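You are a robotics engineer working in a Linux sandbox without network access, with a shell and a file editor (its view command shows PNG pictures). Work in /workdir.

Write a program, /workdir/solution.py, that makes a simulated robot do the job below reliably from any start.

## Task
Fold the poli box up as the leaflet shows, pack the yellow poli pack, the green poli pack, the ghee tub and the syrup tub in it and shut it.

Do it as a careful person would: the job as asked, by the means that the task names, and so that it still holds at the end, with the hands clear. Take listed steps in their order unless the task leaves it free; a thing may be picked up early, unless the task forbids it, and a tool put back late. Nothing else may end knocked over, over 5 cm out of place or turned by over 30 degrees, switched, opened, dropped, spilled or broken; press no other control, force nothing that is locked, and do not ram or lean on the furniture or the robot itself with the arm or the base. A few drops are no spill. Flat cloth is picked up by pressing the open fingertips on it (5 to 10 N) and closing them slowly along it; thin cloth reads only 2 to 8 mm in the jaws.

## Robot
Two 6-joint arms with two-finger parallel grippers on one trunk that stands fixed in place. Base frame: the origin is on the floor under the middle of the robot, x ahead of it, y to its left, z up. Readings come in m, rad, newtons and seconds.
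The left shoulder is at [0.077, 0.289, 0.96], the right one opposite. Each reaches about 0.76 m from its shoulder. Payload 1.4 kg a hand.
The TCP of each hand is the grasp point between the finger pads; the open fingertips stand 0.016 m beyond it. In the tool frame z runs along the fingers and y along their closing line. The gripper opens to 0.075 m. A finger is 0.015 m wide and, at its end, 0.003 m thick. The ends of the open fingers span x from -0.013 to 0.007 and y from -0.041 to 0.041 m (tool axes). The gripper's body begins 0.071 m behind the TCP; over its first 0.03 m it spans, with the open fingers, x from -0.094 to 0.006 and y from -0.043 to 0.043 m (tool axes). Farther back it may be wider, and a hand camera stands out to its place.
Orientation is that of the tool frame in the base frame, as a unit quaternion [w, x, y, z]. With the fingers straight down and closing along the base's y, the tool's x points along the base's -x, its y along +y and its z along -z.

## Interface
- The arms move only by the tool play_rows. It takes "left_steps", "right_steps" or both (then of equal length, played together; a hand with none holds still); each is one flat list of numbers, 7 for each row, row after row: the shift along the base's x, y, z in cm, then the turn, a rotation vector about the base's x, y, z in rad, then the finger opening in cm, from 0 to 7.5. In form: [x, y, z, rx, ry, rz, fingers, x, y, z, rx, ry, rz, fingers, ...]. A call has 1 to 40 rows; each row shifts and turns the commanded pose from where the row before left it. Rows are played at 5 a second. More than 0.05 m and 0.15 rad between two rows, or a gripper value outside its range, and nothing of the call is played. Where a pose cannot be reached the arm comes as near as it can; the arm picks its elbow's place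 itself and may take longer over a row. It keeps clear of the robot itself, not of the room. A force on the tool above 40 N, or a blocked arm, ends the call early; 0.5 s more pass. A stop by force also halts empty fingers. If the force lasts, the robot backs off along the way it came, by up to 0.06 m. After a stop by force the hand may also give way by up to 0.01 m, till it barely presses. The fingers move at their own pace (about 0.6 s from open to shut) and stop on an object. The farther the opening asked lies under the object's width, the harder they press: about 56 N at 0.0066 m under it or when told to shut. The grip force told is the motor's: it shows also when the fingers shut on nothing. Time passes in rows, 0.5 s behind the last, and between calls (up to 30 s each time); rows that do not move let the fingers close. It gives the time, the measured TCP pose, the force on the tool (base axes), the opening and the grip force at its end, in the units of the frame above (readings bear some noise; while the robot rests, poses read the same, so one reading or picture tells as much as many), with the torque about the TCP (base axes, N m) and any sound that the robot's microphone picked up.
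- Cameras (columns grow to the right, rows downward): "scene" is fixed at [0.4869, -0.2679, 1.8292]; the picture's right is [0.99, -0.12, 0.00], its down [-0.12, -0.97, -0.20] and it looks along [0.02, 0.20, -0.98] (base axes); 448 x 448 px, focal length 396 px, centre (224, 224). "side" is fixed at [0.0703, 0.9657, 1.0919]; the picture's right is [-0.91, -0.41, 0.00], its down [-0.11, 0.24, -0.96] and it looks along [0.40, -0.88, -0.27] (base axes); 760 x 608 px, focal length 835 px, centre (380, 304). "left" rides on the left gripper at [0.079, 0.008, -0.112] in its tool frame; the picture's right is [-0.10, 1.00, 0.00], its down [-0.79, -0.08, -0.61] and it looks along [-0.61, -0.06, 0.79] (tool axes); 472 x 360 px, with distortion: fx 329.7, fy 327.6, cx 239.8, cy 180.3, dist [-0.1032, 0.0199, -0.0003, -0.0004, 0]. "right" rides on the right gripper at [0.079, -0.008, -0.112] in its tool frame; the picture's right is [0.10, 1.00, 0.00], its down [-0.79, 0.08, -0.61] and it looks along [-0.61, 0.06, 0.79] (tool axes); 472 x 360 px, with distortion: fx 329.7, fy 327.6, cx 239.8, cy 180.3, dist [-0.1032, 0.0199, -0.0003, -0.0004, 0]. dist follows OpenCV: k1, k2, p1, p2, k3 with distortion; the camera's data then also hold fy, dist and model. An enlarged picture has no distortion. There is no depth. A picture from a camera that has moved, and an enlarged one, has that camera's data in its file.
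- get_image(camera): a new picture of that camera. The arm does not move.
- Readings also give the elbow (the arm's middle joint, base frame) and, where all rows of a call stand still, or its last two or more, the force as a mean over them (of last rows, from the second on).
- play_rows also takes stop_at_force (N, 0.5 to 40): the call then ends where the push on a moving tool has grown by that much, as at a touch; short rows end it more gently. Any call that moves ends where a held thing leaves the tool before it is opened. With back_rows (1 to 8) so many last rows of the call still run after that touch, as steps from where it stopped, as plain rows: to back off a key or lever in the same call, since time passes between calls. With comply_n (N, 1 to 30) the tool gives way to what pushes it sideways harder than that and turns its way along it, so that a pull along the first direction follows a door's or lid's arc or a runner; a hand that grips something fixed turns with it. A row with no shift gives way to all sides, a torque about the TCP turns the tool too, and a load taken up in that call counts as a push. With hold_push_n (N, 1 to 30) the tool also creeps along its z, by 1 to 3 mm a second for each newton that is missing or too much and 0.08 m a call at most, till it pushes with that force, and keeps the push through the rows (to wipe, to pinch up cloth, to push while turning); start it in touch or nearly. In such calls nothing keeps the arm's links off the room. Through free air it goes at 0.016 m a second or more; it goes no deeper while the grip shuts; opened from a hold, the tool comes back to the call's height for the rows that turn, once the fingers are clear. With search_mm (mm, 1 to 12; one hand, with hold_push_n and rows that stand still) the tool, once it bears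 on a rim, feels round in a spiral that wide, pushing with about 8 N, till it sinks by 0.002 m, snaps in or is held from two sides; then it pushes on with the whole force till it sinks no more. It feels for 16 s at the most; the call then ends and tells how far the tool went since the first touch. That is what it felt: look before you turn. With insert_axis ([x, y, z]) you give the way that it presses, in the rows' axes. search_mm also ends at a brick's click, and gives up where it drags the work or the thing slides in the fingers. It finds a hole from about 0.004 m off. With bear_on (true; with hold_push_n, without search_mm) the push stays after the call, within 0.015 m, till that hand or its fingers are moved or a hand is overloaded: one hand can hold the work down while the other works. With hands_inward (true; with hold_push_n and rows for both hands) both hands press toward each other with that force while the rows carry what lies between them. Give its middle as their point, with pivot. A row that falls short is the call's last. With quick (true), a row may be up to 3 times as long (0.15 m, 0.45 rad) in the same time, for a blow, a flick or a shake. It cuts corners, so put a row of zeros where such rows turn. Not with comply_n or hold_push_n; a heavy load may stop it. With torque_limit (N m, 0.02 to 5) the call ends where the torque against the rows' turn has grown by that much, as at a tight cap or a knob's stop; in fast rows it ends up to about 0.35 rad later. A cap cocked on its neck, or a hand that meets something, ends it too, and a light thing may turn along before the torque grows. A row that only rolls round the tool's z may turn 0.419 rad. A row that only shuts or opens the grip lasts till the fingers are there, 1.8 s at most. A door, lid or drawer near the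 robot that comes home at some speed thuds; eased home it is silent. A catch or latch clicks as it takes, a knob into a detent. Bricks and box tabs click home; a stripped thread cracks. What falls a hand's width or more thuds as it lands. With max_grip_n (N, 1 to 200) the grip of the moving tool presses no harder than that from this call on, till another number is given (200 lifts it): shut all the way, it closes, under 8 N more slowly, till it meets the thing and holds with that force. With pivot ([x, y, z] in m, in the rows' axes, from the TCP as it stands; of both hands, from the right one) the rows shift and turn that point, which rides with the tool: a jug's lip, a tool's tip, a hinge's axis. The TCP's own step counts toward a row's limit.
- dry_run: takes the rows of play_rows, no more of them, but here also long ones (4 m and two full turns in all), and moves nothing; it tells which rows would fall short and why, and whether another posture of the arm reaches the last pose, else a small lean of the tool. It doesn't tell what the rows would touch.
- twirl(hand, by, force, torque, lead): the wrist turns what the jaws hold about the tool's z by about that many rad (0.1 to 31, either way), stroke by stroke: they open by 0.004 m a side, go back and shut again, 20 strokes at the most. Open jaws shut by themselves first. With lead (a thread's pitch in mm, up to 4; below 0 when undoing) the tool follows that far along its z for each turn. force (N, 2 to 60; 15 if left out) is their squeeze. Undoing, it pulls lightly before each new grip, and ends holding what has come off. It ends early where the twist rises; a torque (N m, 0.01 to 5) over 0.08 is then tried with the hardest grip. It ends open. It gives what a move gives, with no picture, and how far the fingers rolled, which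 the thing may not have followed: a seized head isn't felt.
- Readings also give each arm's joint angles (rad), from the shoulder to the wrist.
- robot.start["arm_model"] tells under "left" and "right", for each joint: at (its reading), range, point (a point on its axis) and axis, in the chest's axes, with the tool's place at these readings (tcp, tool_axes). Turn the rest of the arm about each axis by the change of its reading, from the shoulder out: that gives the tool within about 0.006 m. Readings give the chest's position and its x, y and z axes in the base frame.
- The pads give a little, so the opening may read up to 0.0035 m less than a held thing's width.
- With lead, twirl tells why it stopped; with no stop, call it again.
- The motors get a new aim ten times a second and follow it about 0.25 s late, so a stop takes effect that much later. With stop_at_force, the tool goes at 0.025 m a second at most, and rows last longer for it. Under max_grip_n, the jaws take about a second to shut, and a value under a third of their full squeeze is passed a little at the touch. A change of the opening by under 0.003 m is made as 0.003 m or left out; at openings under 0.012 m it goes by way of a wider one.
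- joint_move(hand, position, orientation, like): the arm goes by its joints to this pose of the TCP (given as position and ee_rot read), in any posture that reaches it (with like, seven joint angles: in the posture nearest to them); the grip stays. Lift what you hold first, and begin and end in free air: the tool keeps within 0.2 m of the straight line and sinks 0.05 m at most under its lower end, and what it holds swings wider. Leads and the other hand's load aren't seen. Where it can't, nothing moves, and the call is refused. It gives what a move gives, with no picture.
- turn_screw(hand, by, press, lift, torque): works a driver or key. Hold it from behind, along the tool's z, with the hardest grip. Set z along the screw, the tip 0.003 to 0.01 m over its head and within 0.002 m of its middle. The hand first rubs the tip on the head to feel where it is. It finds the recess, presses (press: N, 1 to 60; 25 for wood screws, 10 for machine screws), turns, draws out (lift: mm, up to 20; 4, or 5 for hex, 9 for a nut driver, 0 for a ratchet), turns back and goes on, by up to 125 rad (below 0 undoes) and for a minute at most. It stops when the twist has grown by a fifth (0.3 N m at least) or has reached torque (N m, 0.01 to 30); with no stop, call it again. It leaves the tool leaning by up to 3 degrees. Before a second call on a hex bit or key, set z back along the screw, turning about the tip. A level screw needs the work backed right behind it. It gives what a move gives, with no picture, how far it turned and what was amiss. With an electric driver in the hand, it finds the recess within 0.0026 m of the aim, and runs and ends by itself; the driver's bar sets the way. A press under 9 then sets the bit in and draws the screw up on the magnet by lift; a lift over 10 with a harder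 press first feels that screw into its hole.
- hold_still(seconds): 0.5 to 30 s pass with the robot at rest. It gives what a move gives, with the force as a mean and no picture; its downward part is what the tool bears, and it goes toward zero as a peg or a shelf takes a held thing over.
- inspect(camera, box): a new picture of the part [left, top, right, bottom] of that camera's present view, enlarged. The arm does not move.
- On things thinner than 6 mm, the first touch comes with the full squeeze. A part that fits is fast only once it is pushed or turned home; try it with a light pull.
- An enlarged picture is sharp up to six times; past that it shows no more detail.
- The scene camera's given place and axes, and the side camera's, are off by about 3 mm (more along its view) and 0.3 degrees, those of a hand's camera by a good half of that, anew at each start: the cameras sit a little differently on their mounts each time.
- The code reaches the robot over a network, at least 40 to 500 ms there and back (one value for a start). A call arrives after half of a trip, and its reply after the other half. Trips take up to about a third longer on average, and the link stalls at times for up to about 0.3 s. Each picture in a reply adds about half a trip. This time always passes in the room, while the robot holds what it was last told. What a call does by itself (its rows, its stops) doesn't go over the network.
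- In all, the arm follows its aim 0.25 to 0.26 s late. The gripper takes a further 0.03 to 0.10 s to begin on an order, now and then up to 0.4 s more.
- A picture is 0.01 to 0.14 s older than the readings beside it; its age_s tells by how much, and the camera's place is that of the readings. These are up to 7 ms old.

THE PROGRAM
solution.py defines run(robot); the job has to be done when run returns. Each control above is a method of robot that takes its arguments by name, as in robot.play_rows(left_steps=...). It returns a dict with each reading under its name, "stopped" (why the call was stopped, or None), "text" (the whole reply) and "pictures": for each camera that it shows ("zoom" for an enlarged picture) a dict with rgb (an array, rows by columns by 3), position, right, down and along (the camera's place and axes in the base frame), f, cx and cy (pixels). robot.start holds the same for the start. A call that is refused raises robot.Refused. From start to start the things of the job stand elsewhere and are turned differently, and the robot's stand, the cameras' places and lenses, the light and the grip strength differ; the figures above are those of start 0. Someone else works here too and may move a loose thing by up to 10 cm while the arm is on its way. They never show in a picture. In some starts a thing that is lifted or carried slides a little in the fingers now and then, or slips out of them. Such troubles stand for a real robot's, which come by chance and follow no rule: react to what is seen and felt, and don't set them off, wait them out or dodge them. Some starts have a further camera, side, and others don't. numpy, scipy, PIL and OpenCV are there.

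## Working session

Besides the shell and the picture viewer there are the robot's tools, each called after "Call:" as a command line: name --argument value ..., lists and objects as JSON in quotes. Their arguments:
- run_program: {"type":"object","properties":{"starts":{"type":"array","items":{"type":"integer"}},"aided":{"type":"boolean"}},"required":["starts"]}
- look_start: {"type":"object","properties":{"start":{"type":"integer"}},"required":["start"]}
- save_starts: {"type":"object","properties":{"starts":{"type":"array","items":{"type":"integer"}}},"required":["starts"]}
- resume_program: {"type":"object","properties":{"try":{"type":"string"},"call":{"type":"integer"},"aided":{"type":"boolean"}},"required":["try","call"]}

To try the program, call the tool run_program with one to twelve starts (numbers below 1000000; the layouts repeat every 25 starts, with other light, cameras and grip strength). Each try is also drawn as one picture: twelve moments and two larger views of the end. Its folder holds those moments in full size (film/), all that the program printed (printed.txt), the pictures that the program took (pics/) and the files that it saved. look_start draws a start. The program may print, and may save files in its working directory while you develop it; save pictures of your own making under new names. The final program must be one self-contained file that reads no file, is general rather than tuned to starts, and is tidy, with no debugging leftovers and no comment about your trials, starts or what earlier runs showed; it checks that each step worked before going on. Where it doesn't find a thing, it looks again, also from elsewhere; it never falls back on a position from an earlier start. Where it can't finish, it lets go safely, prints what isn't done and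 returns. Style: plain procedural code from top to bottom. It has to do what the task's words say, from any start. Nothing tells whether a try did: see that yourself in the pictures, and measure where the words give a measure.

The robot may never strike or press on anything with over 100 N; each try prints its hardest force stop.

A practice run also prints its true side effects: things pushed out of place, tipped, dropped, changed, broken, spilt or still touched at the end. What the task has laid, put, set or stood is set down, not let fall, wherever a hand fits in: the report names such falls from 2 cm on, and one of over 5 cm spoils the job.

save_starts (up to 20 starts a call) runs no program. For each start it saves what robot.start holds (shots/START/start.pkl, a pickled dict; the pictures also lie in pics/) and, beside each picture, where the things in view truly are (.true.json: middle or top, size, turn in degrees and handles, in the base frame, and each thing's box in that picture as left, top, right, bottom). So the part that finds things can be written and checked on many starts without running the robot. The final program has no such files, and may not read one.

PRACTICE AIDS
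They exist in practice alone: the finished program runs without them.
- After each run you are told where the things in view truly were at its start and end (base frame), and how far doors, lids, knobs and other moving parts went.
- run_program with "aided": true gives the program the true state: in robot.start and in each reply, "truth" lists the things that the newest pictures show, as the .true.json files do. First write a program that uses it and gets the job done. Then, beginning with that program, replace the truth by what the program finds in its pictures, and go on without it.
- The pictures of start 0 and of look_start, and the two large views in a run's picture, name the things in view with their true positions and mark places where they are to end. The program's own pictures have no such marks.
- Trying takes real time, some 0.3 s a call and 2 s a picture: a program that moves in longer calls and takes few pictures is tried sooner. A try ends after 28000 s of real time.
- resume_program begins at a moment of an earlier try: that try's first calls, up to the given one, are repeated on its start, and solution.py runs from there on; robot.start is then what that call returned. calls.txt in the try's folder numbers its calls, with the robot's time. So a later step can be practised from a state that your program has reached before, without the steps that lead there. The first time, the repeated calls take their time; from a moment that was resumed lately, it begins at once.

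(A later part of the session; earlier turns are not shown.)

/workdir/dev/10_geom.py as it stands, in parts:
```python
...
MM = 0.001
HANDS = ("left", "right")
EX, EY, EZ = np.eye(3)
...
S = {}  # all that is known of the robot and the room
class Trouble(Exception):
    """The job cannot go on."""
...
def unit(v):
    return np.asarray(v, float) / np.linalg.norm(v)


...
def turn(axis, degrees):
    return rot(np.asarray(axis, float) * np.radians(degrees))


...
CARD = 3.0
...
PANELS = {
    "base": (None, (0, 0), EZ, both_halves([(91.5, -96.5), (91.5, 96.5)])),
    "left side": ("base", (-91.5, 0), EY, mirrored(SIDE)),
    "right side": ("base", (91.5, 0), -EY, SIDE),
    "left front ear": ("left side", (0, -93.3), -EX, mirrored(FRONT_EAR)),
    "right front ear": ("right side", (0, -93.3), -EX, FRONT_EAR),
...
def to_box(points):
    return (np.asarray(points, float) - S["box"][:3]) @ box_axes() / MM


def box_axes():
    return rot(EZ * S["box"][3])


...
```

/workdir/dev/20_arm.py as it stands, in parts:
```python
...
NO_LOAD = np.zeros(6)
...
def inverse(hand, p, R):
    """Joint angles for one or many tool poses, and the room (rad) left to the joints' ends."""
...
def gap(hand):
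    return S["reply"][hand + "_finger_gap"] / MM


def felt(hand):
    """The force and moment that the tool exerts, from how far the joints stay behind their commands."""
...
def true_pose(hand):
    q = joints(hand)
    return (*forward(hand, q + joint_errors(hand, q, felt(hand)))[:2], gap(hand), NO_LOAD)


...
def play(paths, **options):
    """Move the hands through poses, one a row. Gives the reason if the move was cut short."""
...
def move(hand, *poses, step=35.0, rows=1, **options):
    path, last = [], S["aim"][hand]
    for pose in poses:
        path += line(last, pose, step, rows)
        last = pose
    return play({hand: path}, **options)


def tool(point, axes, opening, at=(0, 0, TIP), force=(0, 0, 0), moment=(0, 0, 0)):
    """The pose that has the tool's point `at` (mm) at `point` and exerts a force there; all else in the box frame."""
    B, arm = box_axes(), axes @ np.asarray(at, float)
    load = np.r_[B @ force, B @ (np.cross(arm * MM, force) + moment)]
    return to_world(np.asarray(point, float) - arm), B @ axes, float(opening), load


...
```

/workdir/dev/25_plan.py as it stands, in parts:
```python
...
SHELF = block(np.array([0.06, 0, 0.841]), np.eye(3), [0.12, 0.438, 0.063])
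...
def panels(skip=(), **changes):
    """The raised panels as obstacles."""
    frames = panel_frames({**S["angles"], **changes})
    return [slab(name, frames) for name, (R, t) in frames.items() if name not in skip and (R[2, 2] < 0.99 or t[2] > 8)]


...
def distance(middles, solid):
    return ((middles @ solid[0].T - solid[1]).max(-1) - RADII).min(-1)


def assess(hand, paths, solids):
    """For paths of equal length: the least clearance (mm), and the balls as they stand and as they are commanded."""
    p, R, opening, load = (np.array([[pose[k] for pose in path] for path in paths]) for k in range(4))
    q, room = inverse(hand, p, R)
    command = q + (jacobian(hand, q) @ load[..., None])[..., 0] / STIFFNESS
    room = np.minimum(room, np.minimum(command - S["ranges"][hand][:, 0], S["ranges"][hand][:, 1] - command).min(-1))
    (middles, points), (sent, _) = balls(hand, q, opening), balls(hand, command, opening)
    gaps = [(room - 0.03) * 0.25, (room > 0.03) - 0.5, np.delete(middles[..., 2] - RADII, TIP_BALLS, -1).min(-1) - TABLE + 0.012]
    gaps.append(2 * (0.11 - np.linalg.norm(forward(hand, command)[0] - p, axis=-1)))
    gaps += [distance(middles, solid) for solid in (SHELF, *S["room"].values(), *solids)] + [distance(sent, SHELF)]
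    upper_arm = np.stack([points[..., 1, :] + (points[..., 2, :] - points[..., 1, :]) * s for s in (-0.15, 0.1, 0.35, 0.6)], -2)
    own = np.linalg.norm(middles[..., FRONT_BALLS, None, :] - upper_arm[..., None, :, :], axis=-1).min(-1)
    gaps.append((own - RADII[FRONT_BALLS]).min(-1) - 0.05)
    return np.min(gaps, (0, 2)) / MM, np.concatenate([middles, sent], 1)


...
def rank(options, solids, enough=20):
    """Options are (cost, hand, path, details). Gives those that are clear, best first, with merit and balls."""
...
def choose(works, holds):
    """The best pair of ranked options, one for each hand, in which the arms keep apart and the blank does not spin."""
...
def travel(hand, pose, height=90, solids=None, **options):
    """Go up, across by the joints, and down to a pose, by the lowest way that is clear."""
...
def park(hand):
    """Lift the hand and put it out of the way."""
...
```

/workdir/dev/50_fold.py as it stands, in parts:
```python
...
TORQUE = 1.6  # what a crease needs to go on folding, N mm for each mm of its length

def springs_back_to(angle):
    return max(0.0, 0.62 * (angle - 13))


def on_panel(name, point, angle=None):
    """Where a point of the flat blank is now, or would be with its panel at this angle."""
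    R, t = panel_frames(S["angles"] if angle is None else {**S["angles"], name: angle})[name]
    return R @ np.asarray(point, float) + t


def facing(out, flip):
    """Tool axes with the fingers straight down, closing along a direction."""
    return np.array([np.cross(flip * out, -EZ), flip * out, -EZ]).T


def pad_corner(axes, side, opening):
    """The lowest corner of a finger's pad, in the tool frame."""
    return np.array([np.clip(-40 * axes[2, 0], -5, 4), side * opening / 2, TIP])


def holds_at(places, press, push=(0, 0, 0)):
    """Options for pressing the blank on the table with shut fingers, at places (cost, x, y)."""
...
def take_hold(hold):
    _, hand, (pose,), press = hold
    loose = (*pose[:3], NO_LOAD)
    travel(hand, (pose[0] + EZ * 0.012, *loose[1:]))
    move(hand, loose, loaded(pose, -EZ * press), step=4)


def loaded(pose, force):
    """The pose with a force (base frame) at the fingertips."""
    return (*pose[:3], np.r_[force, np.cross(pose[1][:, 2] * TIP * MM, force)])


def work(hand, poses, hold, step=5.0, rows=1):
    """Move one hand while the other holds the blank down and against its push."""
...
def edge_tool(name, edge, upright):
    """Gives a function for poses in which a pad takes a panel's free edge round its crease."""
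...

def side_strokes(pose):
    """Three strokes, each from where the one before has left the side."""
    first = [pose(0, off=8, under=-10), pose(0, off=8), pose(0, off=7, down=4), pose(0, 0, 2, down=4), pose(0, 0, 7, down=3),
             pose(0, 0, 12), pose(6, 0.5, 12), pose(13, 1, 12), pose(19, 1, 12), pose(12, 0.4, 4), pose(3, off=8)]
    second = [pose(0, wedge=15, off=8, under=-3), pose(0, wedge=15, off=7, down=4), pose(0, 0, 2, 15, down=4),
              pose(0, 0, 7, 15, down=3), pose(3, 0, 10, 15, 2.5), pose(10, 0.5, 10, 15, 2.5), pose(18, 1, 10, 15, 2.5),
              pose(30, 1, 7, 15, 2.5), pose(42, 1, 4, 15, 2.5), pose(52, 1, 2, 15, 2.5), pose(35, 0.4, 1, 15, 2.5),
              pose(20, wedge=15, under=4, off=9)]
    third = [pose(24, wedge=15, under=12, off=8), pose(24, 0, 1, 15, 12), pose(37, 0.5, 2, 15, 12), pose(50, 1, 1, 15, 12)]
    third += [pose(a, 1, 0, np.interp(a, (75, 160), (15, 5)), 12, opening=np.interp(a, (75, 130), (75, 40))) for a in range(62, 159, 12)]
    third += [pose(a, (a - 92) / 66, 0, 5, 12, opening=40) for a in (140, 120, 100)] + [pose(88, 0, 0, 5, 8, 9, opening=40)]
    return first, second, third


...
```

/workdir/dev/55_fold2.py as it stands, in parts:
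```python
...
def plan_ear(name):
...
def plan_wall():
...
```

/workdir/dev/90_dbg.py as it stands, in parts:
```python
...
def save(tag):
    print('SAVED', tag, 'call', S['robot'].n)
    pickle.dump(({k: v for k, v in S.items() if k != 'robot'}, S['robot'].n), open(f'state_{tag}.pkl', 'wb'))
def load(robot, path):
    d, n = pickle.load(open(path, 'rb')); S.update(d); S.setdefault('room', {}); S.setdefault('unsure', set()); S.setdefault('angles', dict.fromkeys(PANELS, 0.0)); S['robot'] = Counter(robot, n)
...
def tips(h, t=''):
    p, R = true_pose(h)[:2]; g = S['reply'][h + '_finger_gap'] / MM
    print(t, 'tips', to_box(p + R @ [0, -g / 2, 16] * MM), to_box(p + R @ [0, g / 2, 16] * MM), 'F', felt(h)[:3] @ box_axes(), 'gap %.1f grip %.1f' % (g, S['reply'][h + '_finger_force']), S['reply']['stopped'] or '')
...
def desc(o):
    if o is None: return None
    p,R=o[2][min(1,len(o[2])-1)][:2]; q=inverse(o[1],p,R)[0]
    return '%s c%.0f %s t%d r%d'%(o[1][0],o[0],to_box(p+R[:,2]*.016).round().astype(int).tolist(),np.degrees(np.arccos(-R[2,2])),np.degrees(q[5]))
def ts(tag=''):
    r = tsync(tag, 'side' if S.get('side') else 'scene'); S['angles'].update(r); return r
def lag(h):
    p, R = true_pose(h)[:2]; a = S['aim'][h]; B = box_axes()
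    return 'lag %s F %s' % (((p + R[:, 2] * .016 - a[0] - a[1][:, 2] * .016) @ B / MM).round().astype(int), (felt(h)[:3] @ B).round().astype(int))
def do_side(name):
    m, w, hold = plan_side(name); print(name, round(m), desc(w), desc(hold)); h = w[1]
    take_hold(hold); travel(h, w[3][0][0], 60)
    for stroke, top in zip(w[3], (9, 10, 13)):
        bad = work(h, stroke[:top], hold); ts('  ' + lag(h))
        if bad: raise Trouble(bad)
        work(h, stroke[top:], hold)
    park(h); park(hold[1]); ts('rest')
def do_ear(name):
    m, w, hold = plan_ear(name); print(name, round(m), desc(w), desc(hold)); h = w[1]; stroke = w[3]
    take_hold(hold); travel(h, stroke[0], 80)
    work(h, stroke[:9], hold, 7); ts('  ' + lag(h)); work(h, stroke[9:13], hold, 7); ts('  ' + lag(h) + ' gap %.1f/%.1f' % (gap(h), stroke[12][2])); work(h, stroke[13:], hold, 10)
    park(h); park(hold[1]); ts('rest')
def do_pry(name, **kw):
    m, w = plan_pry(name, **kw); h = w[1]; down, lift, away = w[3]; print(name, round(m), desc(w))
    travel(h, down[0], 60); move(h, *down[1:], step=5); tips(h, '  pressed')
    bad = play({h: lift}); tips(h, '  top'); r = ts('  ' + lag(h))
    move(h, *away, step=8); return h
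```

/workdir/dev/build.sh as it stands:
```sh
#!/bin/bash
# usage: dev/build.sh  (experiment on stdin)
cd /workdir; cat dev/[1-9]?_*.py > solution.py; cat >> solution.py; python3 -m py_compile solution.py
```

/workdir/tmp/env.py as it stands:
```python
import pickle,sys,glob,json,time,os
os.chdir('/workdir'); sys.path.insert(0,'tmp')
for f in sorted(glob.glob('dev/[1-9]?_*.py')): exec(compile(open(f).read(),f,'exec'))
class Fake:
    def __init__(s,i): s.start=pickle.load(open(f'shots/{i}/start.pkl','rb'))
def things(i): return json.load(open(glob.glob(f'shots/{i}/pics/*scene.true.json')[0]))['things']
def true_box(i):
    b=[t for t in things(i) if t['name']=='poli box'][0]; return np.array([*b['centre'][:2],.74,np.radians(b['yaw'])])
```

Call:
resume_program --try "020_start0" --call 30 --aided true

```text
start 0: the program ran to its end; ended at 144 s after 24 calls; force stops 0; side effects: none; picture: runs/041_start0/film.png
truly, at the start (base frame, m): poli box middle [0.373, 0.09, 0.741], turned 49.0 degrees; poli pack middle [0.678, -0.099, 0.757], turned -55.0 degrees; poli box inside top [0.372, 0.091, 0.743], turned 49.0 degrees; poli pack middle [0.612, -0.145, 0.757], turned -55.0 degrees; ghee tub middle [0.516, -0.156, 0.759], turned -55.0 degrees; syrup tub middle [0.568, -0.23, 0.759], turned -55.0 degrees; poli box back wall middle [0.282, 0.17, 0.741], turned to -0.0 degrees (shut 90.0, open 0.0); poli box left side middle [0.297, 0.003, 0.741], turned to 0.0 degrees (shut 90.0, open 0.0); poli box left back ear middle [0.207, 0.082, 0.741], turned to 0.0 degrees (shut 90.0, open 0.0); poli box right side middle [0.449, 0.178, 0.741], turned to 0.0 degrees (shut 90.0, open 0.0); poli box right back ear middle [0.358, 0.256, 0.741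], turned to 0.0 degrees (shut 90.0, open 0.0); poli box front wall middle [0.464, 0.011, 0.741], turned to -0.0 degrees (shut 90.0, open 0.0); poli box left front ear middle [0.39, -0.077, 0.741], turned to -0.0 degrees (shut 90.0, open 0.0); poli box lid middle [0.195, 0.245, 0.741], turned to 0.0 degrees (shut 90.0, open 0.0); poli box wall top middle [0.485, -0.007, 0.741], turned to -0.0 degrees (shut 90.0, open 0.0); poli box left lid wing middle [0.123, 0.168, 0.741], turned to 0.0 degrees (shut 90.0, open 0.0)
truly, at the end (base frame, m): poli box middle [0.37, 0.087, 0.742], turned 48.0 degrees; poli pack middle [0.678, -0.099, 0.757], turned -55.0 degrees; poli box inside top [0.369, 0.088, 0.743], turned 48.0 degrees; poli pack middle [0.612, -0.145, 0.757], turned -55.0 degrees; ghee tub middle [0.516, -0.156, 0.759], turned -55.0 degrees; syrup tub middle [0.568, -0.23, 0.759], turned -55.0 degrees; poli box right lid wing middle [0.261, 0.325, 0.742], turned to 0.0 degrees (shut 90.0, open 0.0); poli box right back ear middle [0.357, 0.253, 0.742], turned to 0.1 degrees (shut 90.0, open 0.0); poli box lid middle [0.193, 0.244, 0.741], turned to 0.0 degrees (shut 90.0, open 0.0); box leaflet middle [0.642, 0.335, 0.873], turned -29.0 degrees; poli box back wall middle [0.28, 0.167, 0.741], turned to -0.0 degrees (shut 90.0, open 0.0); poli box lid flap middle [0.11, 0.318, 0.742], turned to 0.0 degrees (shut 90.0, open 0.0); poli box right side middle [0.447, 0.173, 0.742], turned to 0.1 degrees (shut 90.0, open 0.0); red napkin middle [0.187, 0.652, 0.755], its own corners [[0.184, 0.608, 0.741], [0.102, 0.61, 0.747], [0.122, 0.673, 0.743], [0.32, 0.649, 0.741]], 33% lying open; poli box left lid wing middle [0.121, 0.167, 0.741], turned to -0.0 degrees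 (shut 90.0, open 0.0); poli box left front ear middle [0.385, -0.081, 0.742], turned to 0.2 degrees (shut 90.0, open 0.0)
truly, parts that move: poli box back wall turns from 90 (shut) to 0 (open) degrees: -0 at the start, -0 to 0.2 on the way, -0 at the end; poli box left side turns from 90 (shut) to 0 (open) degrees: 0 at the start, 0 to 0 on the way, 0 at the end; poli box left back ear turns from 90 (shut) to 0 (open) degrees: 0 at the start, 0 to 0 on the way, 0 at the end; poli box right side turns from 90 (shut) to 0 (open) degrees: 0 at the start, 0 to 11.5 on the way, 0.1 at the end; poli box right back ear turns from 90 (shut) to 0 (open) degrees: 0 at the start, 0 to 0.1 on the way, 0.1 at the end; poli box front wall turns from 90 (shut) to 0 (open) degrees: -0 at the start, -0 to 0.6 on the way, 0.4 at the end; poli box left front ear turns from 90 (shut) to 0 (open) degrees: -0 at the start, -0 to 0.2 on the way, 0.2 at the end; poli box lid turns from 90 (shut) to 0 (open) degrees: 0 at the start, 0 to 0 on the way, 0 at the end
 #33  
right side 20 l c0 [105, 0, 2] t2 r-21
  pressed tips [67.9 -1.   2.7] [143.   -1.5  -0.4] F [ -0.1   1.3 -17.8] gap 75.1 grip 0.1 
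  67.7 tips [69.9 -2.9  3.1] [139.6  -3.2   0.3] F [ -3.6   3.3 -17.8] gap 69.7 grip 9.6 
      #37  
  64.7 tips [70.9 -2.6  3.2] [136.8  -2.9   0.3] F [ -2.5   1.  -18. ] gap 66.0 grip 8.1 
      #39  
  61.6 tips [73.2 -2.5  2.5] [137.   -2.9   0.8] F [ -2.8   2.2 -17.6] gap 63.9 grip 10.1 
      #41 RS=2 
  58.5 tips [75.8 -2.9  2.8] [135.9  -2.9   4.7] F [ -3.6   3.9 -17.6] gap 60.2 grip 8.0 
      #43 RS=6 
  55.2 tips [80.2 -3.4  3.1] [136.2  -3.5   9.7] F [ -2.2  -0.1 -17.8] gap 56.4 grip 8.0 
      #45 RS=12 
  51.8 tips [83.9 -4.4  3.2] [133.6  -4.3  14.3] F [ -0.4  -1.9 -17.8] gap 51.0 grip 0.1 
      #47  ('moved', [-1.0, -2.0, -1.0], 'tilt', 0)
  48.5 tips [87.4 -2.9  4.1] [132.5  -1.7  18.5] F [ -1.7   1.4 -18.2] gap 47.3 grip 0.1 
      #49  
  45.3 tips [86.6 -2.9  3.9] [126.7  -1.9  21.9] F [ -0.7  -0.1 -18.6] gap 43.9 grip 0.2 
      #51  
rest #54
```

```bash
cd /workdir; cat > /tmp/e.py <<'E'
def run(robot):
    load(robot,'/workdir/runs/020_start0/state_cal.pkl')
    for h in HANDS: park(h)
    hold = rank([o for o in holds_at([(0,-30,-150)], 18) if o[1]=='right'], [])[0][1]; print(desc(hold))
    take_hold(hold); h='left'
    for tag,M in (('flat',np.eye(3)),('back',turn(EY,-20)),('xcorner',turn(EX,20)),('-xcorner',turn(EX,-20))):
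        axes = M @ facing(EX,-1)
        if abs(inverse(h,*tool((40,60,3),axes,0)[:2])[0][5])>1.5: axes = M @ facing(EX,1)
        P=lambda x,z,f: tool((x,70,z),axes,0,force=(0,0,-f))
        move(h,P(0,30,0)) if tag!='flat' else travel(h,P(0,30,0))
        move(h,P(0,5,0),P(0,5,10),step=6); out=[]
        for x in (85,-15):
            move(h,P(x,5,10),step=6); p,R=true_pose(h)[:2]; F=felt(h)[:3]@box_axes(); out.append((to_box(p+R[:,2]*.016).round(),F.round(1),round(F[0]/F[2],2)))
        print(tag,out); x=out[-1][0][0]; move(h,P(x,5,10),P(x,5,0),P(x,30,0),step=10)
    ts()
E
dev/build.sh < /tmp/e.py
```

```text
(no output)
```

Call:
resume_program --try "020_start0" --call 30 --aided false

```text
start 0: the program ran to its end; ended at 190 s after 25 calls; force stops 0; side effects: poli box front is still touched; poli box roll is still touched; poli box inner is still touched; picture: runs/042_start0/film.png
truly, at the start (base frame, m): poli box middle [0.373, 0.09, 0.741], turned 49.0 degrees; poli pack middle [0.678, -0.099, 0.757], turned -55.0 degrees; poli box inside top [0.372, 0.091, 0.743], turned 49.0 degrees; poli pack middle [0.612, -0.145, 0.757], turned -55.0 degrees; ghee tub middle [0.516, -0.156, 0.759], turned -55.0 degrees; syrup tub middle [0.568, -0.23, 0.759], turned -55.0 degrees; poli box back wall middle [0.282, 0.17, 0.741], turned to -0.0 degrees (shut 90.0, open 0.0); poli box left side middle [0.297, 0.003, 0.741], turned to 0.0 degrees (shut 90.0, open 0.0); poli box left back ear middle [0.207, 0.082, 0.741], turned to 0.0 degrees (shut 90.0, open 0.0); poli box right side middle [0.449, 0.178, 0.741], turned to 0.0 degrees (shut 90.0, open 0.0); poli box right back ear middle [0.358, 0.256, 0.741], turned to 0.0 degrees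 (shut 90.0, open 0.0); poli box front wall middle [0.464, 0.011, 0.741], turned to -0.0 degrees (shut 90.0, open 0.0); poli box left front ear middle [0.39, -0.077, 0.741], turned to -0.0 degrees (shut 90.0, open 0.0); poli box lid middle [0.195, 0.245, 0.741], turned to 0.0 degrees (shut 90.0, open 0.0); poli box wall top middle [0.485, -0.007, 0.741], turned to -0.0 degrees (shut 90.0, open 0.0); poli box left lid wing middle [0.123, 0.168, 0.741], turned to 0.0 degrees (shut 90.0, open 0.0)
truly, at the end (base frame, m): poli box middle [0.386, 0.101, 0.742], turned 44.0 degrees; poli pack middle [0.678, -0.099, 0.757], turned -55.0 degrees; poli box inside top [0.385, 0.103, 0.743], turned 44.0 degrees; poli pack middle [0.612, -0.145, 0.757], turned -55.0 degrees; ghee tub middle [0.516, -0.156, 0.759], turned -55.0 degrees; syrup tub middle [0.568, -0.23, 0.759], turned -55.0 degrees; poli box wall top middle [0.489, -0.006, 0.741], turned to 0.3 degrees (shut 90.0, open 0.0); poli box inner wall middle [0.507, -0.025, 0.742], turned to 0.0 degrees (shut 90.0, open 0.0); poli box front wall middle [0.47, 0.014, 0.741], turned to -0.1 degrees (shut 90.0, open 0.0); poli box back wall middle [0.302, 0.188, 0.742], turned to 0.0 degrees (shut 90.0, open 0.0); poli box left front ear middle [0.388, -0.067, 0.742], turned to -0.0 degrees (shut 90.0, open 0.0); poli box left back ear middle [0.22, 0.108, 0.742], turned to 0.1 degrees (shut 90.0, open 0.0); poli box left side middle [0.303, 0.021, 0.742], turned to 0.1 degrees (shut 90.0, open 0.0); poli box right back ear middle [0.386, 0.268, 0.742], turned to 0.1 degrees (shut 90.0, open 0.0); poli box right front ear middle [0.554, 0.093, 0.742], turned to -0.0 degrees (shut 90.0, open 0.0); poli box right side middle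 [0.47, 0.181, 0.742], turned to 0.1 degrees (shut 90.0, open 0.0)
truly, parts that move: poli box back wall turns from 90 (shut) to 0 (open) degrees: -0 at the start, -0 to 0.1 on the way, 0 at the end; poli box left side turns from 90 (shut) to 0 (open) degrees: 0 at the start, 0 to 0.1 on the way, 0.1 at the end; poli box left back ear turns from 90 (shut) to 0 (open) degrees: 0 at the start, 0 to 0.1 on the way, 0.1 at the end; poli box right side turns from 90 (shut) to 0 (open) degrees: 0 at the start, 0 to 0.1 on the way, 0.1 at the end; poli box right back ear turns from 90 (shut) to 0 (open) degrees: 0 at the start, 0 to 0.1 on the way, 0.1 at the end; poli box front wall turns from 90 (shut) to 0 (open) degrees: -0 at the start, -0.1 to -0 on the way, -0.1 at the end; poli box left front ear turns from 90 (shut) to 0 (open) degrees: -0 at the start, -0 to -0 on the way, -0 at the end; poli box lid turns from 90 (shut) to 0 (open) degrees: 0 at the start, 0 to 0 on the way, -0 at the end
r c1 [-30, -150, 5] t0 r41
flat [(array([47., 74.,  4.]), array([ 6.7,  2. , -9.6]), np.float64(-0.7)), (array([14., 67.,  5.]), array([-4.6,  0.3, -8.2]), np.float64(0.56))]
back [(array([23., 67.,  3.]), array([ 11.6,   2.9, -17.5]), np.float64(-0.66)), (array([ 2., 68.,  5.]), array([-8. ,  0.9, -8. ]), np.float64(1.01))]
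xcorner [(array([46., 70.,  5.]), array([ 18.5, -31.1, -13.8]), np.float64(-1.34)), (array([18., 64.,  5.]), array([ -2.1, -23.9, -12.7]), np.float64(0.16))]
-xcorner [(array([27., 75.,  5.]), array([ 23.4, -15. , -13.6]), np.float64(-1.72)), (array([14., 72.,  7.]), array([  4.4, -13.4,  -9.7]), np.float64(-0.46))]
 #55
```

```bash
cd /workdir; cat > dev/52_pry.py <<'E'


def pry_poses(name, y, upright, top=42.0, press=19.0, assist=3.0, inside=14.0):
    """One fingertip bears on the base, while the other is squeezed against the side's edge and takes it up."""
    _, point, axis, _ = PANELS[name]
    out = np.cross(EZ, axis)
    side = np.sign(upright[:, 1] @ out)
    edge, pivot = np.array([139.6 * out[0], y, 0]), np.array([point[0], y, CARD]) - out * inside

    def pose(angle, share=0.0, off=0.0, up=0.0, load=1.0, spread=0.0):
        span = on_panel(name, edge, angle) + out * off - pivot
        span[2] -= 3 * max(0.0, span[2]) / np.linalg.norm(span)
        tip = on_panel(name, edge, angle) + out * off
        axes, opening = turn(axis, np.degrees(np.arctan2(span[2], span @ out))) @ upright, np.linalg.norm(span)
        outer = turn(axis, angle) @ EZ * share * TORQUE * 186 / 48 - EZ * spread * load
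        net = -(EZ * press + out * assist * (off == 0)) * load
        p, R, opening, load = tool(tip - span + EZ * up, axes, opening, pad_corner(axes, -side, opening), net, np.cross(span * MM, outer))
        return p, R, opening * (off > 0), load

    down = [pose(0, off=5, up=12, load=0), pose(0, off=5, load=0), pose(0, off=5, spread=5)]
    first = [pose(0, spread=5)] * 3 + [pose(0, spread=2), pose(2, 0.2), pose(5, 0.4), pose(8, 0.6)]
    second = [pose(a, 1) for a in np.arange(13, top + 1, 5)]
    away = [pose(top, off=10, load=0.3), pose(top - 10, off=13, up=8, load=0)]
    return down, first, second, away


def plan_pry(name, **settings):
    works = []
    for y in (-60, -30, 0, 30, 60):
        for flip in (-1, 1):
            for lean in (-30, -15, 0, 15, 30):
                strokes = pry_poses(name, y, turn(EX, lean) @ facing(EX, flip), **settings)
                keys = [strokes[0][0], strokes[0][2], (*strokes[2][-1][:2], 60.0, strokes[2][-1][3]), strokes[3][1]]
                works += [(abs(lean) / 2 + abs(y) / 30, hand, keys, strokes) for hand in HANDS]
    ranked = rank(works, panels((name,)))
    return ranked[0][:2] if ranked else (0, None)
E
cat > /tmp/e.py <<'E'
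def run(robot):
    load(robot,'/workdir/runs/020_start0/state_cal.pkl')
    for h in HANDS: park(h)
    ts()
    for name,g1,g2 in (('right side',12,16),('left side',14,18)):
        m, w = plan_pry(name); h = w[1]; down, first, second, away = w[3]; print(name, round(m), desc(w))
        travel(h, down[0], 60); move(h, *down[1:], step=5); tips(h, '  pressed')
        play({h: first[:3]}, max_grip_n=g1); tips(h,'  shut')
        play({h: first[3:]}); tips(h,'  first'); ts('   ')
        play({h: second[:2]}, max_grip_n=g2); tips(h,'  second'); ts('   ')
        play({h: second[2:]}); tips(h,'  top'); ts('   ')
        play({h: away}, max_grip_n=200); park(h); ts('rest')
E
dev/build.sh < /tmp/e.py
```

```text
(no output)
```

Call:
resume_program --try "020_start0" --call 30 --aided true

```text
start 0: the program ran to its end; ended at 160 s after 27 calls; force stops 0; side effects: none; picture: runs/043_start0/film.png
truly, at the start (base frame, m): poli box middle [0.373, 0.09, 0.741], turned 49.0 degrees; poli pack middle [0.678, -0.099, 0.757], turned -55.0 degrees; poli box inside top [0.372, 0.091, 0.743], turned 49.0 degrees; poli pack middle [0.612, -0.145, 0.757], turned -55.0 degrees; ghee tub middle [0.516, -0.156, 0.759], turned -55.0 degrees; syrup tub middle [0.568, -0.23, 0.759], turned -55.0 degrees; poli box back wall middle [0.282, 0.17, 0.741], turned to -0.0 degrees (shut 90.0, open 0.0); poli box left side middle [0.297, 0.003, 0.741], turned to 0.0 degrees (shut 90.0, open 0.0); poli box left back ear middle [0.207, 0.082, 0.741], turned to 0.0 degrees (shut 90.0, open 0.0); poli box right side middle [0.449, 0.178, 0.741], turned to 0.0 degrees (shut 90.0, open 0.0); poli box right back ear middle [0.358, 0.256, 0.741], turned to 0.0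 degrees (shut 90.0, open 0.0); poli box front wall middle [0.464, 0.011, 0.741], turned to -0.0 degrees (shut 90.0, open 0.0); poli box left front ear middle [0.39, -0.077, 0.741], turned to -0.0 degrees (shut 90.0, open 0.0); poli box lid middle [0.195, 0.245, 0.741], turned to 0.0 degrees (shut 90.0, open 0.0); poli box wall top middle [0.485, -0.007, 0.741], turned to -0.0 degrees (shut 90.0, open 0.0); poli box left lid wing middle [0.123, 0.168, 0.741], turned to 0.0 degrees (shut 90.0, open 0.0)
truly, at the end (base frame, m): poli box middle [0.376, 0.095, 0.742], turned 50.0 degrees; poli pack middle [0.678, -0.099, 0.757], turned -55.0 degrees; poli box inside top [0.375, 0.096, 0.743], turned 50.0 degrees; poli pack middle [0.612, -0.145, 0.757], turned -55.0 degrees; ghee tub middle [0.516, -0.156, 0.759], turned -55.0 degrees; syrup tub middle [0.568, -0.23, 0.759], turned -55.0 degrees; poli box right lid wing middle [0.261, 0.331, 0.742], turned to 0.0 degrees (shut 90.0, open 0.0); poli box right back ear middle [0.358, 0.261, 0.746], turned to 0.0 degrees (shut 90.0, open 0.0); poli box lid middle [0.195, 0.248, 0.741], turned to 0.0 degrees (shut 90.0, open 0.0); poli box back wall middle [0.284, 0.173, 0.742], turned to -0.0 degrees (shut 90.0, open 0.0); box leaflet middle [0.642, 0.335, 0.873], turned -29.0 degrees; poli box right side middle [0.45, 0.183, 0.746], turned to 11.6 degrees (shut 90.0, open 0.0); poli box lid flap middle [0.11, 0.319, 0.741], turned to -0.0 degrees (shut 90.0, open 0.0); red napkin middle [0.187, 0.652, 0.755], its own corners [[0.184, 0.608, 0.741], [0.102, 0.61, 0.747], [0.122, 0.673, 0.743], [0.32, 0.649, 0.741]], 33% lying open; poli box left lid wing middle [0.125, 0.169, 0.742], turned to 0.0 degrees (shut 90.0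, open 0.0); poli box left front ear middle [0.395, -0.072, 0.746], turned to 0.1 degrees (shut 90.0, open 0.0)
truly, parts that move: poli box back wall turns from 90 (shut) to 0 (open) degrees: -0 at the start, -0 to 0.1 on the way, -0 at the end; poli box left side turns from 90 (shut) to 0 (open) degrees: 0 at the start, 0 to 29.8 on the way, 9.5 at the end; poli box left back ear turns from 90 (shut) to 0 (open) degrees: 0 at the start, 0 to 0.3 on the way, 0.3 at the end; poli box right side turns from 90 (shut) to 0 (open) degrees: 0 at the start, 0 to 18 on the way, 11.6 at the end; poli box right back ear turns from 90 (shut) to 0 (open) degrees: 0 at the start, 0 to 0.1 on the way, 0 at the end; poli box front wall turns from 90 (shut) to 0 (open) degrees: -0 at the start, -0 to 0.1 on the way, 0 at the end; poli box left front ear turns from 90 (shut) to 0 (open) degrees: -0 at the start, -0 to 0.1 on the way, 0.1 at the end; poli box lid turns from 90 (shut) to 0 (open) degrees: 0 at the start, 0 to 0 on the way, 0 at the end
 #33  
right side 20 l c0 [111, 0, 1] t2 r-21
  pressed tips [76.5 -1.1  3. ] [143.5  -1.5   0.2] F [  0.2   1.5 -18.9] gap 67.0 grip 0.1 
  shut tips [76.9 -2.5  2.9] [139.   -2.9   0. ] F [ -3.7   3.4 -18.8] gap 62.2 grip 12.5 
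  first tips [77.8 -2.4  3. ] [139.6  -2.7   6.9] F [ -3.4   3.  -18.7] gap 61.9 grip 10.3 
    #38 RS=8 
  second tips [76.  -1.9  2.9] [135.8  -2.2  14.5] F [ -2.4   0.2 -18.5] gap 60.9 grip 13.5 
    #40 RS=18 
  top tips [78.8 -3.8  4.2] [117.4  -3.6  22.8] F [ -0.9  -0.7 -17.3] gap 42.8 grip 0.1 
    #42 RS=12 
rest #45 RS=12 
left side 19 l c1 [-111, -30, 1] t2 r8
  pressed tips [-149.4  -29.4    0.9] [-81.7 -29.7   3.2] F [  1.5   2.5 -19.1] gap 67.7 grip 0.0 
  shut tips [-140.2  -30.9    1.3] [-82.8 -30.9   3.6] F [  3.3  -2.2 -19.3] gap 57.5 grip 14.1 
  first tips [-139.7  -29.9    7.5] [-82.3 -29.9   3.5] F [  2.8  -2.9 -19.2] gap 57.5 grip 11.7 
    #50 LS=8 RS=12 ('moved', [-2.0, -2.0, 0.0], 'tilt', 0)
  second tips [-135.4  -30.9   15.4] [-83.2 -31.    4.2] F [  2.9  -1.9 -18.8] gap 53.4 grip 11.8 
    #52 LS=17 RS=12 
  top tips [-129.8  -31.    25.7] [-90.7 -31.2   5.1] F [  4.4   1.1 -17. ] gap 44.2 grip 15.1 
    #54 LS=30 RS=12 
rest #57 RS=12 ('moved', [3.0, 5.0, 1.0], 'tilt', 0)
```

```bash
cd /workdir
cat tmp/t_all.py; python3 tmp/t_all.py; ls tmp/*.png
```

```text
import pickle,json,time,sys,glob
sys.path.insert(0,'tmp'); from mont import mont
for f in ('10_geom','20_arm','30_see'): exec(open(f'dev/{f}.py').read())
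PLAN=(-0.05,-0.7,0.005,210,300)
ims=[]
for i in range(25):
    s=pickle.load(open(f'shots/{i}/start.pkl','rb'))
    v=plan_view(camera_of(s['pictures']['scene']),.743).astype(np.uint8)[:,:,::-1].copy()
    T=json.load(open(glob.glob(f'shots/{i}/pics/*scene.true.json')[0]))['things']
    b=[t for t in T if t['name']=='poli box'][0]; box=[*b['centre'][:2],.74,np.radians(b['yaw'])]
    px=lambda P:np.round((np.array(P)[:,:2]-PLAN[:2])/PLAN[2]).astype(np.int32)[:,::-1].copy()
    for n,(_,_,_,o) in PANELS.items(): cv2.polylines(v,[px(to_world(np.c_[o,np.zeros(len(o))],box))],True,(0,0,160))
    cv2.polylines(v,[px([[-.06,-.42],[.18,-.42],[.18,.42],[-.06,.42]])],True,(0,255,0))
    for y in(-.3,.3): cv2.circle(v,tuple(px([[.06,y]])[0].tolist()),int(.53/PLAN[2]),(200,200,0))
    v=v[::-1,::-1].copy(); cv2.putText(v,f"{i} {b['yaw']:.0f}",(5,20),0,.6,(0,255,255),2)
    ims.append(v)
mont(ims,5,w=300)
tmp/a.png
tmp/sheet0.png
tmp/sheet18.png
tmp/sheet9.png
```

View /workdir/tmp/a.png

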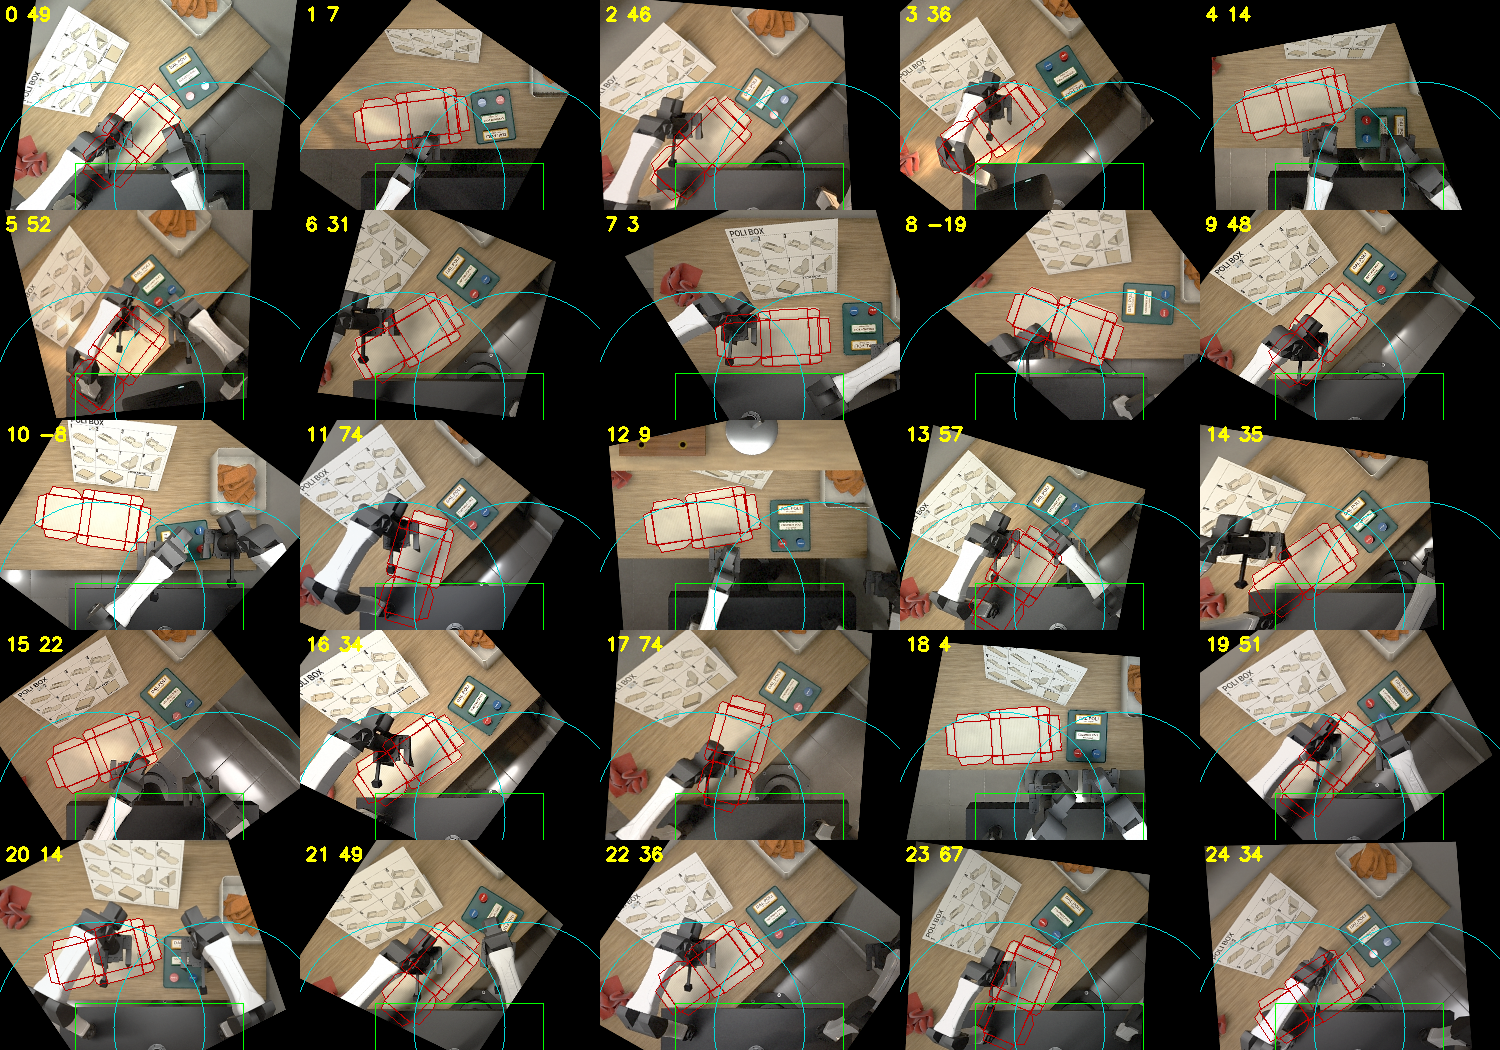

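```bash
cd /workdir; cat > tmp/t3.py <<'E'
exec(open('/workdir/tmp/env.py').read())
for i in range(25):
    T={}
    for f in glob.glob(f'shots/{i}/pics/*.true.json'):
        for t in json.load(open(f))['things']:
            T.setdefault(t['name'],[]); 
            if not any(np.allclose(t.get('centre',[0]*3),u.get('centre',[0]*3)) for u in T[t['name']]): T[t['name']].append(t)
    S['box']=true_box(i)
    f=lambda n:[([int(v*1000) for v in t['centre'][:2]],int(t.get('yaw',0))) for t in T.get(n,[])]
    print(i,(S['box'][[0,1,3]]*[1000,1000,57.3]).round().astype(int),'tray',f('order tray'),'leaf',f('box leaflet'),'packs',f('poli pack'),[a[0] for a in f('ghee tub')+f('syrup tub')])
    for n in T:
        if n in('box leaflet',) and i<3: print(T[n][0])
E
python3 tmp/t3.py
```

```text
0 [373  90  49] tray [] leaf [] packs [([678, -99], -55), ([612, -145], -55)] [[516, -156], [568, -230]]
1 [407 157   7] tray [] leaf [] packs [([328, -183], 98), ([407, -172], 98)] [[498, -205], [485, -116]]
2 [310 237  46] tray [] leaf [] packs [([545, 28], -34), ([500, -38], -34)] [[415, -83], [490, -134]]
3 [401 271  36] tray [] leaf [] packs [([540, -74], 122), ([607, -32], 122)] [[703, -24], [655, 52]]
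4 [493 247  14] tray [([353, -110], -178)] leaf [] packs [([355, -195], -178), ([353, -115], -178)] [[396, -29], [306, -31]]
5 [313 165  52] tray [] leaf [] packs [([691, 83], -48), ([631, 30], -48)] [[538, 7], [598, -60]]
6 [398 191  31] tray [] leaf [] packs [([706, 18], -38), ([657, -45], -38)] [[570, -85], [641, -140]]
7 [ 359 -152    3] tray [] leaf [] packs [([310, -517], 92), ([390, -514], 92)] [[476, -556], [473, -466]]
8 [ 391 -105  -19] tray [] leaf [] packs [([526, -355], -3), ([521, -435], -3)] [[471, -518], [561, -523]]
9 [430 156  48] tray [] leaf [] packs [([731, -12], -39), ([681, -75], -39)] [[593, -113], [663, -169]]
10 [496 251  -8] tray [([387, -118], 7)] leaf [] packs [([376, -34], 7), ([386, -113], 7)] [[352, -203], [441, -192]]
11 [332 199  74] tray [] leaf [] packs [([611, 18], -43), ([556, -40], -43)] [[465, -71], [530, -132]]
12 [509 206   9] tray [] leaf [] packs [([549, -151], -89), ([469, -152], -89)] [[383, -108], [385, -198]]
13 [256 180  57] tray [] leaf [] packs [([614, 87], -37), ([566, 23], -37)] [[480, -19], [552, -72]]
14 [289 214  35] tray [] leaf [([491, 452], -30)] packs [([549, 20], -47), ([491, -35], -47)] [[399, -61], [461, -126]]
15 [413 199  22] tray [] leaf [] packs [([716, 3], -45), ([660, -54], -45)] [[568, -83], [632, -146]]
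16 [393 189  34] tray [] leaf [] packs [([668, -21], -33), ([624, -88], -33)] [[540, -135], [615, -184]]
17 [457 105  74] tray [] leaf [] packs [([738, -88], -34), ([693, -154], -34)] [[608, -199], [683, -250]]
18 [469 196   4] tray [([469, -131], -92)] leaf [] packs [([553, -135], -92), ([474, -132], -92)] [[390, -83], [387, -173]]
19 [383 111  51] tray [] leaf [] packs [([694, -216], -139), ([642, -156], -139)] [[620, -62], [552, -121]]
20 [440 202  14] tray [([384, -123], -91)] leaf [] packs [([469, -125], -91), ([389, -123], -91)] [[305, -77], [304, -167]]
21 [387  96  49] tray [] leaf [] packs [([577, -236], 149), ([619, -168], 149)] [[702, -118], [625, -72]]
22 [400 181  36] tray [] leaf [] packs [([678, -24], -51), ([616, -75], -51)] [[522, -94], [579, -163]]
23 [305 173  67] tray [] leaf [] packs [([678, -68], -133), ([619, -13], -133)] [[587, 77], [526, 11]]
24 [255 182  34] tray [([520, -50], -49)] leaf [] packs [([585, 6], -49), ([524, -46], -49)] [[430, -68], [489, -136]]
```

```bash
cd /workdir; python3 - <<'E'
import re
s=open('dev/50_fold.py').read()
a=s.index('def side_strokes'); 
s=s[:a]+'''def side_stroke(pose, rest):
    """From under the edge of a side that stands a little off the table, right over and back."""
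    u = min(49.5 * np.sin(np.radians(rest)), 13.0)
    stroke = [pose(rest, wedge=15, under=u - 12, off=11), pose(rest, wedge=15, under=u, off=10, down=3 * (u < 13)),
              pose(rest, 0, 2, 15, u, down=2 * (u < 13)), pose(rest + 3, 0.2, 4, 15, u)]
    for a in np.linspace(rest + 13, OVERFOLD, 12):
        share = min(1.0, (a - rest) / (rest / 0.62 + 13 - rest))
        stroke.append(pose(a, share, np.interp(a, (25, 55), (4, 0)), np.interp(a, (75, 160), (15, 5)),
                           np.interp(a, (50, 75), (u, 13)), opening=np.interp(a, (75, 130), (75, 40))))
    return stroke + [pose(a, (a - 86) / 64, 0, 5, 13, opening=40) for a in (130, 110, 92)] + [pose(80, 0, 0, 5, 4, 9, opening=40)]


def plan_side(name):
    sign = np.sign(PANELS[name][1][0])
    works = []
    for y in (-70, -35, 0, 35, 70):
        for flip in (-1, 1):
            for lean in (-30, -15, 0, 15, 30):
                stroke = side_stroke(edge_tool(name, np.array([sign * 139.6, y, 0]), turn(EX, lean) @ facing(EX, flip)), S["angles"][name])
                keys = [stroke[k] for k in (1, 4, 7, 10, 13, 15)]
                works += [(abs(lean) / 3 + abs(y) / 30, hand, keys, stroke) for hand in HANDS]
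    moving = [name, name.replace("side", "front ear"), name.replace("side", "back ear")]
    places = [(max(0, -sign * x - 20) / 5 + abs(y) / 40, x, y) for x in sign * np.array([-55, -35, -15]) for y in (-85, -55, -20, 20, 55, 85)]
    solids = panels() + panels(**{name: 120}) + panels(**{name: OVERFOLD})
    return choose(rank(works, panels(moving)), rank(holds_at(places, 15, (sign * 5, 0, 0)), solids))
'''
s=s.replace('''

def springs_back_to''','''OVERFOLD = 152.0  # folded this far, a crease comes back to about a right angle


def springs_back_to''')
open('dev/50_fold.py','w').write(s)
s=open('dev/25_plan.py').read()
s=s.replace("[distance(sent, SHELF)]","[distance(sent, SHELF) - 0.012]").replace("2 * (0.11 -","2 * (0.1 -")
open('dev/25_plan.py','w').write(s)
s=open('dev/52_pry.py').read()
s=s.replace("top=42.0","top=28.0")
open('dev/52_pry.py','w').write(s)
s=open('dev/90_dbg.py').read()
a=s.index('def do_side'); b=s.index('def do_ear'); c=s.index('def do_pry')
s=s[:a]+'''def do_side(name):
    m, w, hold = plan_side(name); print(name, round(m), desc(w), desc(hold)); h = w[1]; stroke = w[3]
    take_hold(hold); travel(h, stroke[0], 60)
    for part in (stroke[:7], stroke[7:11], stroke[11:16]):
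        bad = work(h, part, hold); ts('  ' + lag(h))
        if bad: raise Trouble(bad)
    work(h, stroke[16:], hold, 8)
    park(h); park(hold[1]); ts('rest')
'''+s[b:c]+'''def do_pry(name, g=(12, 17), **kw):
    m, w = plan_pry(name, **kw); h = w[1]; down, first, second, away = w[3]; print('pry', name, round(m), desc(w))
    travel(h, down[0], 60); move(h, *down[1:], step=5)
    play({h: first}, max_grip_n=g[0]); g1 = gap(h)
    play({h: second}, max_grip_n=g[1]); ts('  gap %.1f %.1f grip %.1f' % (g1, gap(h), S['reply'][h + '_finger_force']))
    play({h: away}, max_grip_n=200); park(h); ts('rest')
def drag1(h, d):
    hold = rank([o for o in holds_at([(0, 0, 0)], 9) if o[1] == h], panels())[0][1]; take_hold(hold); p = S['aim'][h]
    move(h, loaded((p[0] + np.r_[d, 0] * MM, *p[1:]), np.r_[unit(d) * 3.2, -9]), step=12); move(h, (*S['aim'][h][:3], NO_LOAD)); park(h); ts('dragged')
'''
open('dev/90_dbg.py','w').write(s)
E
cat > /tmp/e.py <<'E'
def run(robot):
    load(robot,'/workdir/runs/033_start7/state_cal.pkl'); S['unsure']=set(HANDS)
    for h in HANDS: park(h)
    ts(); drag1('right',[25,130]); save('drag')
    for n in ('right side','left side'): do_pry(n)
    save('pry')
    for n in ('right side','left side'): do_side(n); save(n[0])
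E
dev/build.sh < /tmp/e.py; cat > tmp/t2.py <<'E'
exec(open('/workdir/tmp/env.py').read())
load(None,'/workdir/runs/033_start7/state_cal.pkl')
S['box']+=[.025,.13,0,0]
for n in ('right side','left side'): m,w=plan_pry(n); print(m,desc(w)); S['angles'][n]=10
for n in ('right side','left side'): t=time.time(); m,w,h=plan_side(n); print(m,desc(w),desc(h),time.time()-t); S['angles'][n]=86
for n in ('right front ear','left front ear','right back ear','left back ear'): m,w,h=plan_ear(n); print(m,desc(w),desc(h)); S['angles'][n]=88
m,w,h=plan_wall(); print(m,desc(w),desc(h))
E
python3 tmp/t2.py
```

```text
3.438635667351921 r c2 [111, -60, 1] t2 r-62
7.382601724307074 l c2 [-111, -60, 1] t2 r-22
44.11303758772306 r c10 [99, 4, 23] t33 r108 l c5 [-15, 20, 7] t35 r83 0.6580691337585449
-16.48526210162966 l c12 [-98, -73, 22] t33 r-27 r c11 [55, -85, 6] t21 r-6 0.6045777797698975
67.41666666666667 r c0 [117, -132, 32] t0 r100 l c3 [0, 55, 6] t21 r-40
61.60349516146486 r c4 [-117, -146, 32] t0 r-55 l c2 [60, 190, 5] t0 r40
63.15368531773634 l c4 [117, 146, 32] t0 r-60 r c1 [-60, -180, 5] t0 r0
61.011514286895135 l c4 [-118, 146, 32] t0 r-38 r c1 [60, -180, 5] t0 r0
63.458333333333336 r c3 [4, -161, 3] t10 r14 l c3 [0, 35, 6] t21 r40
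```

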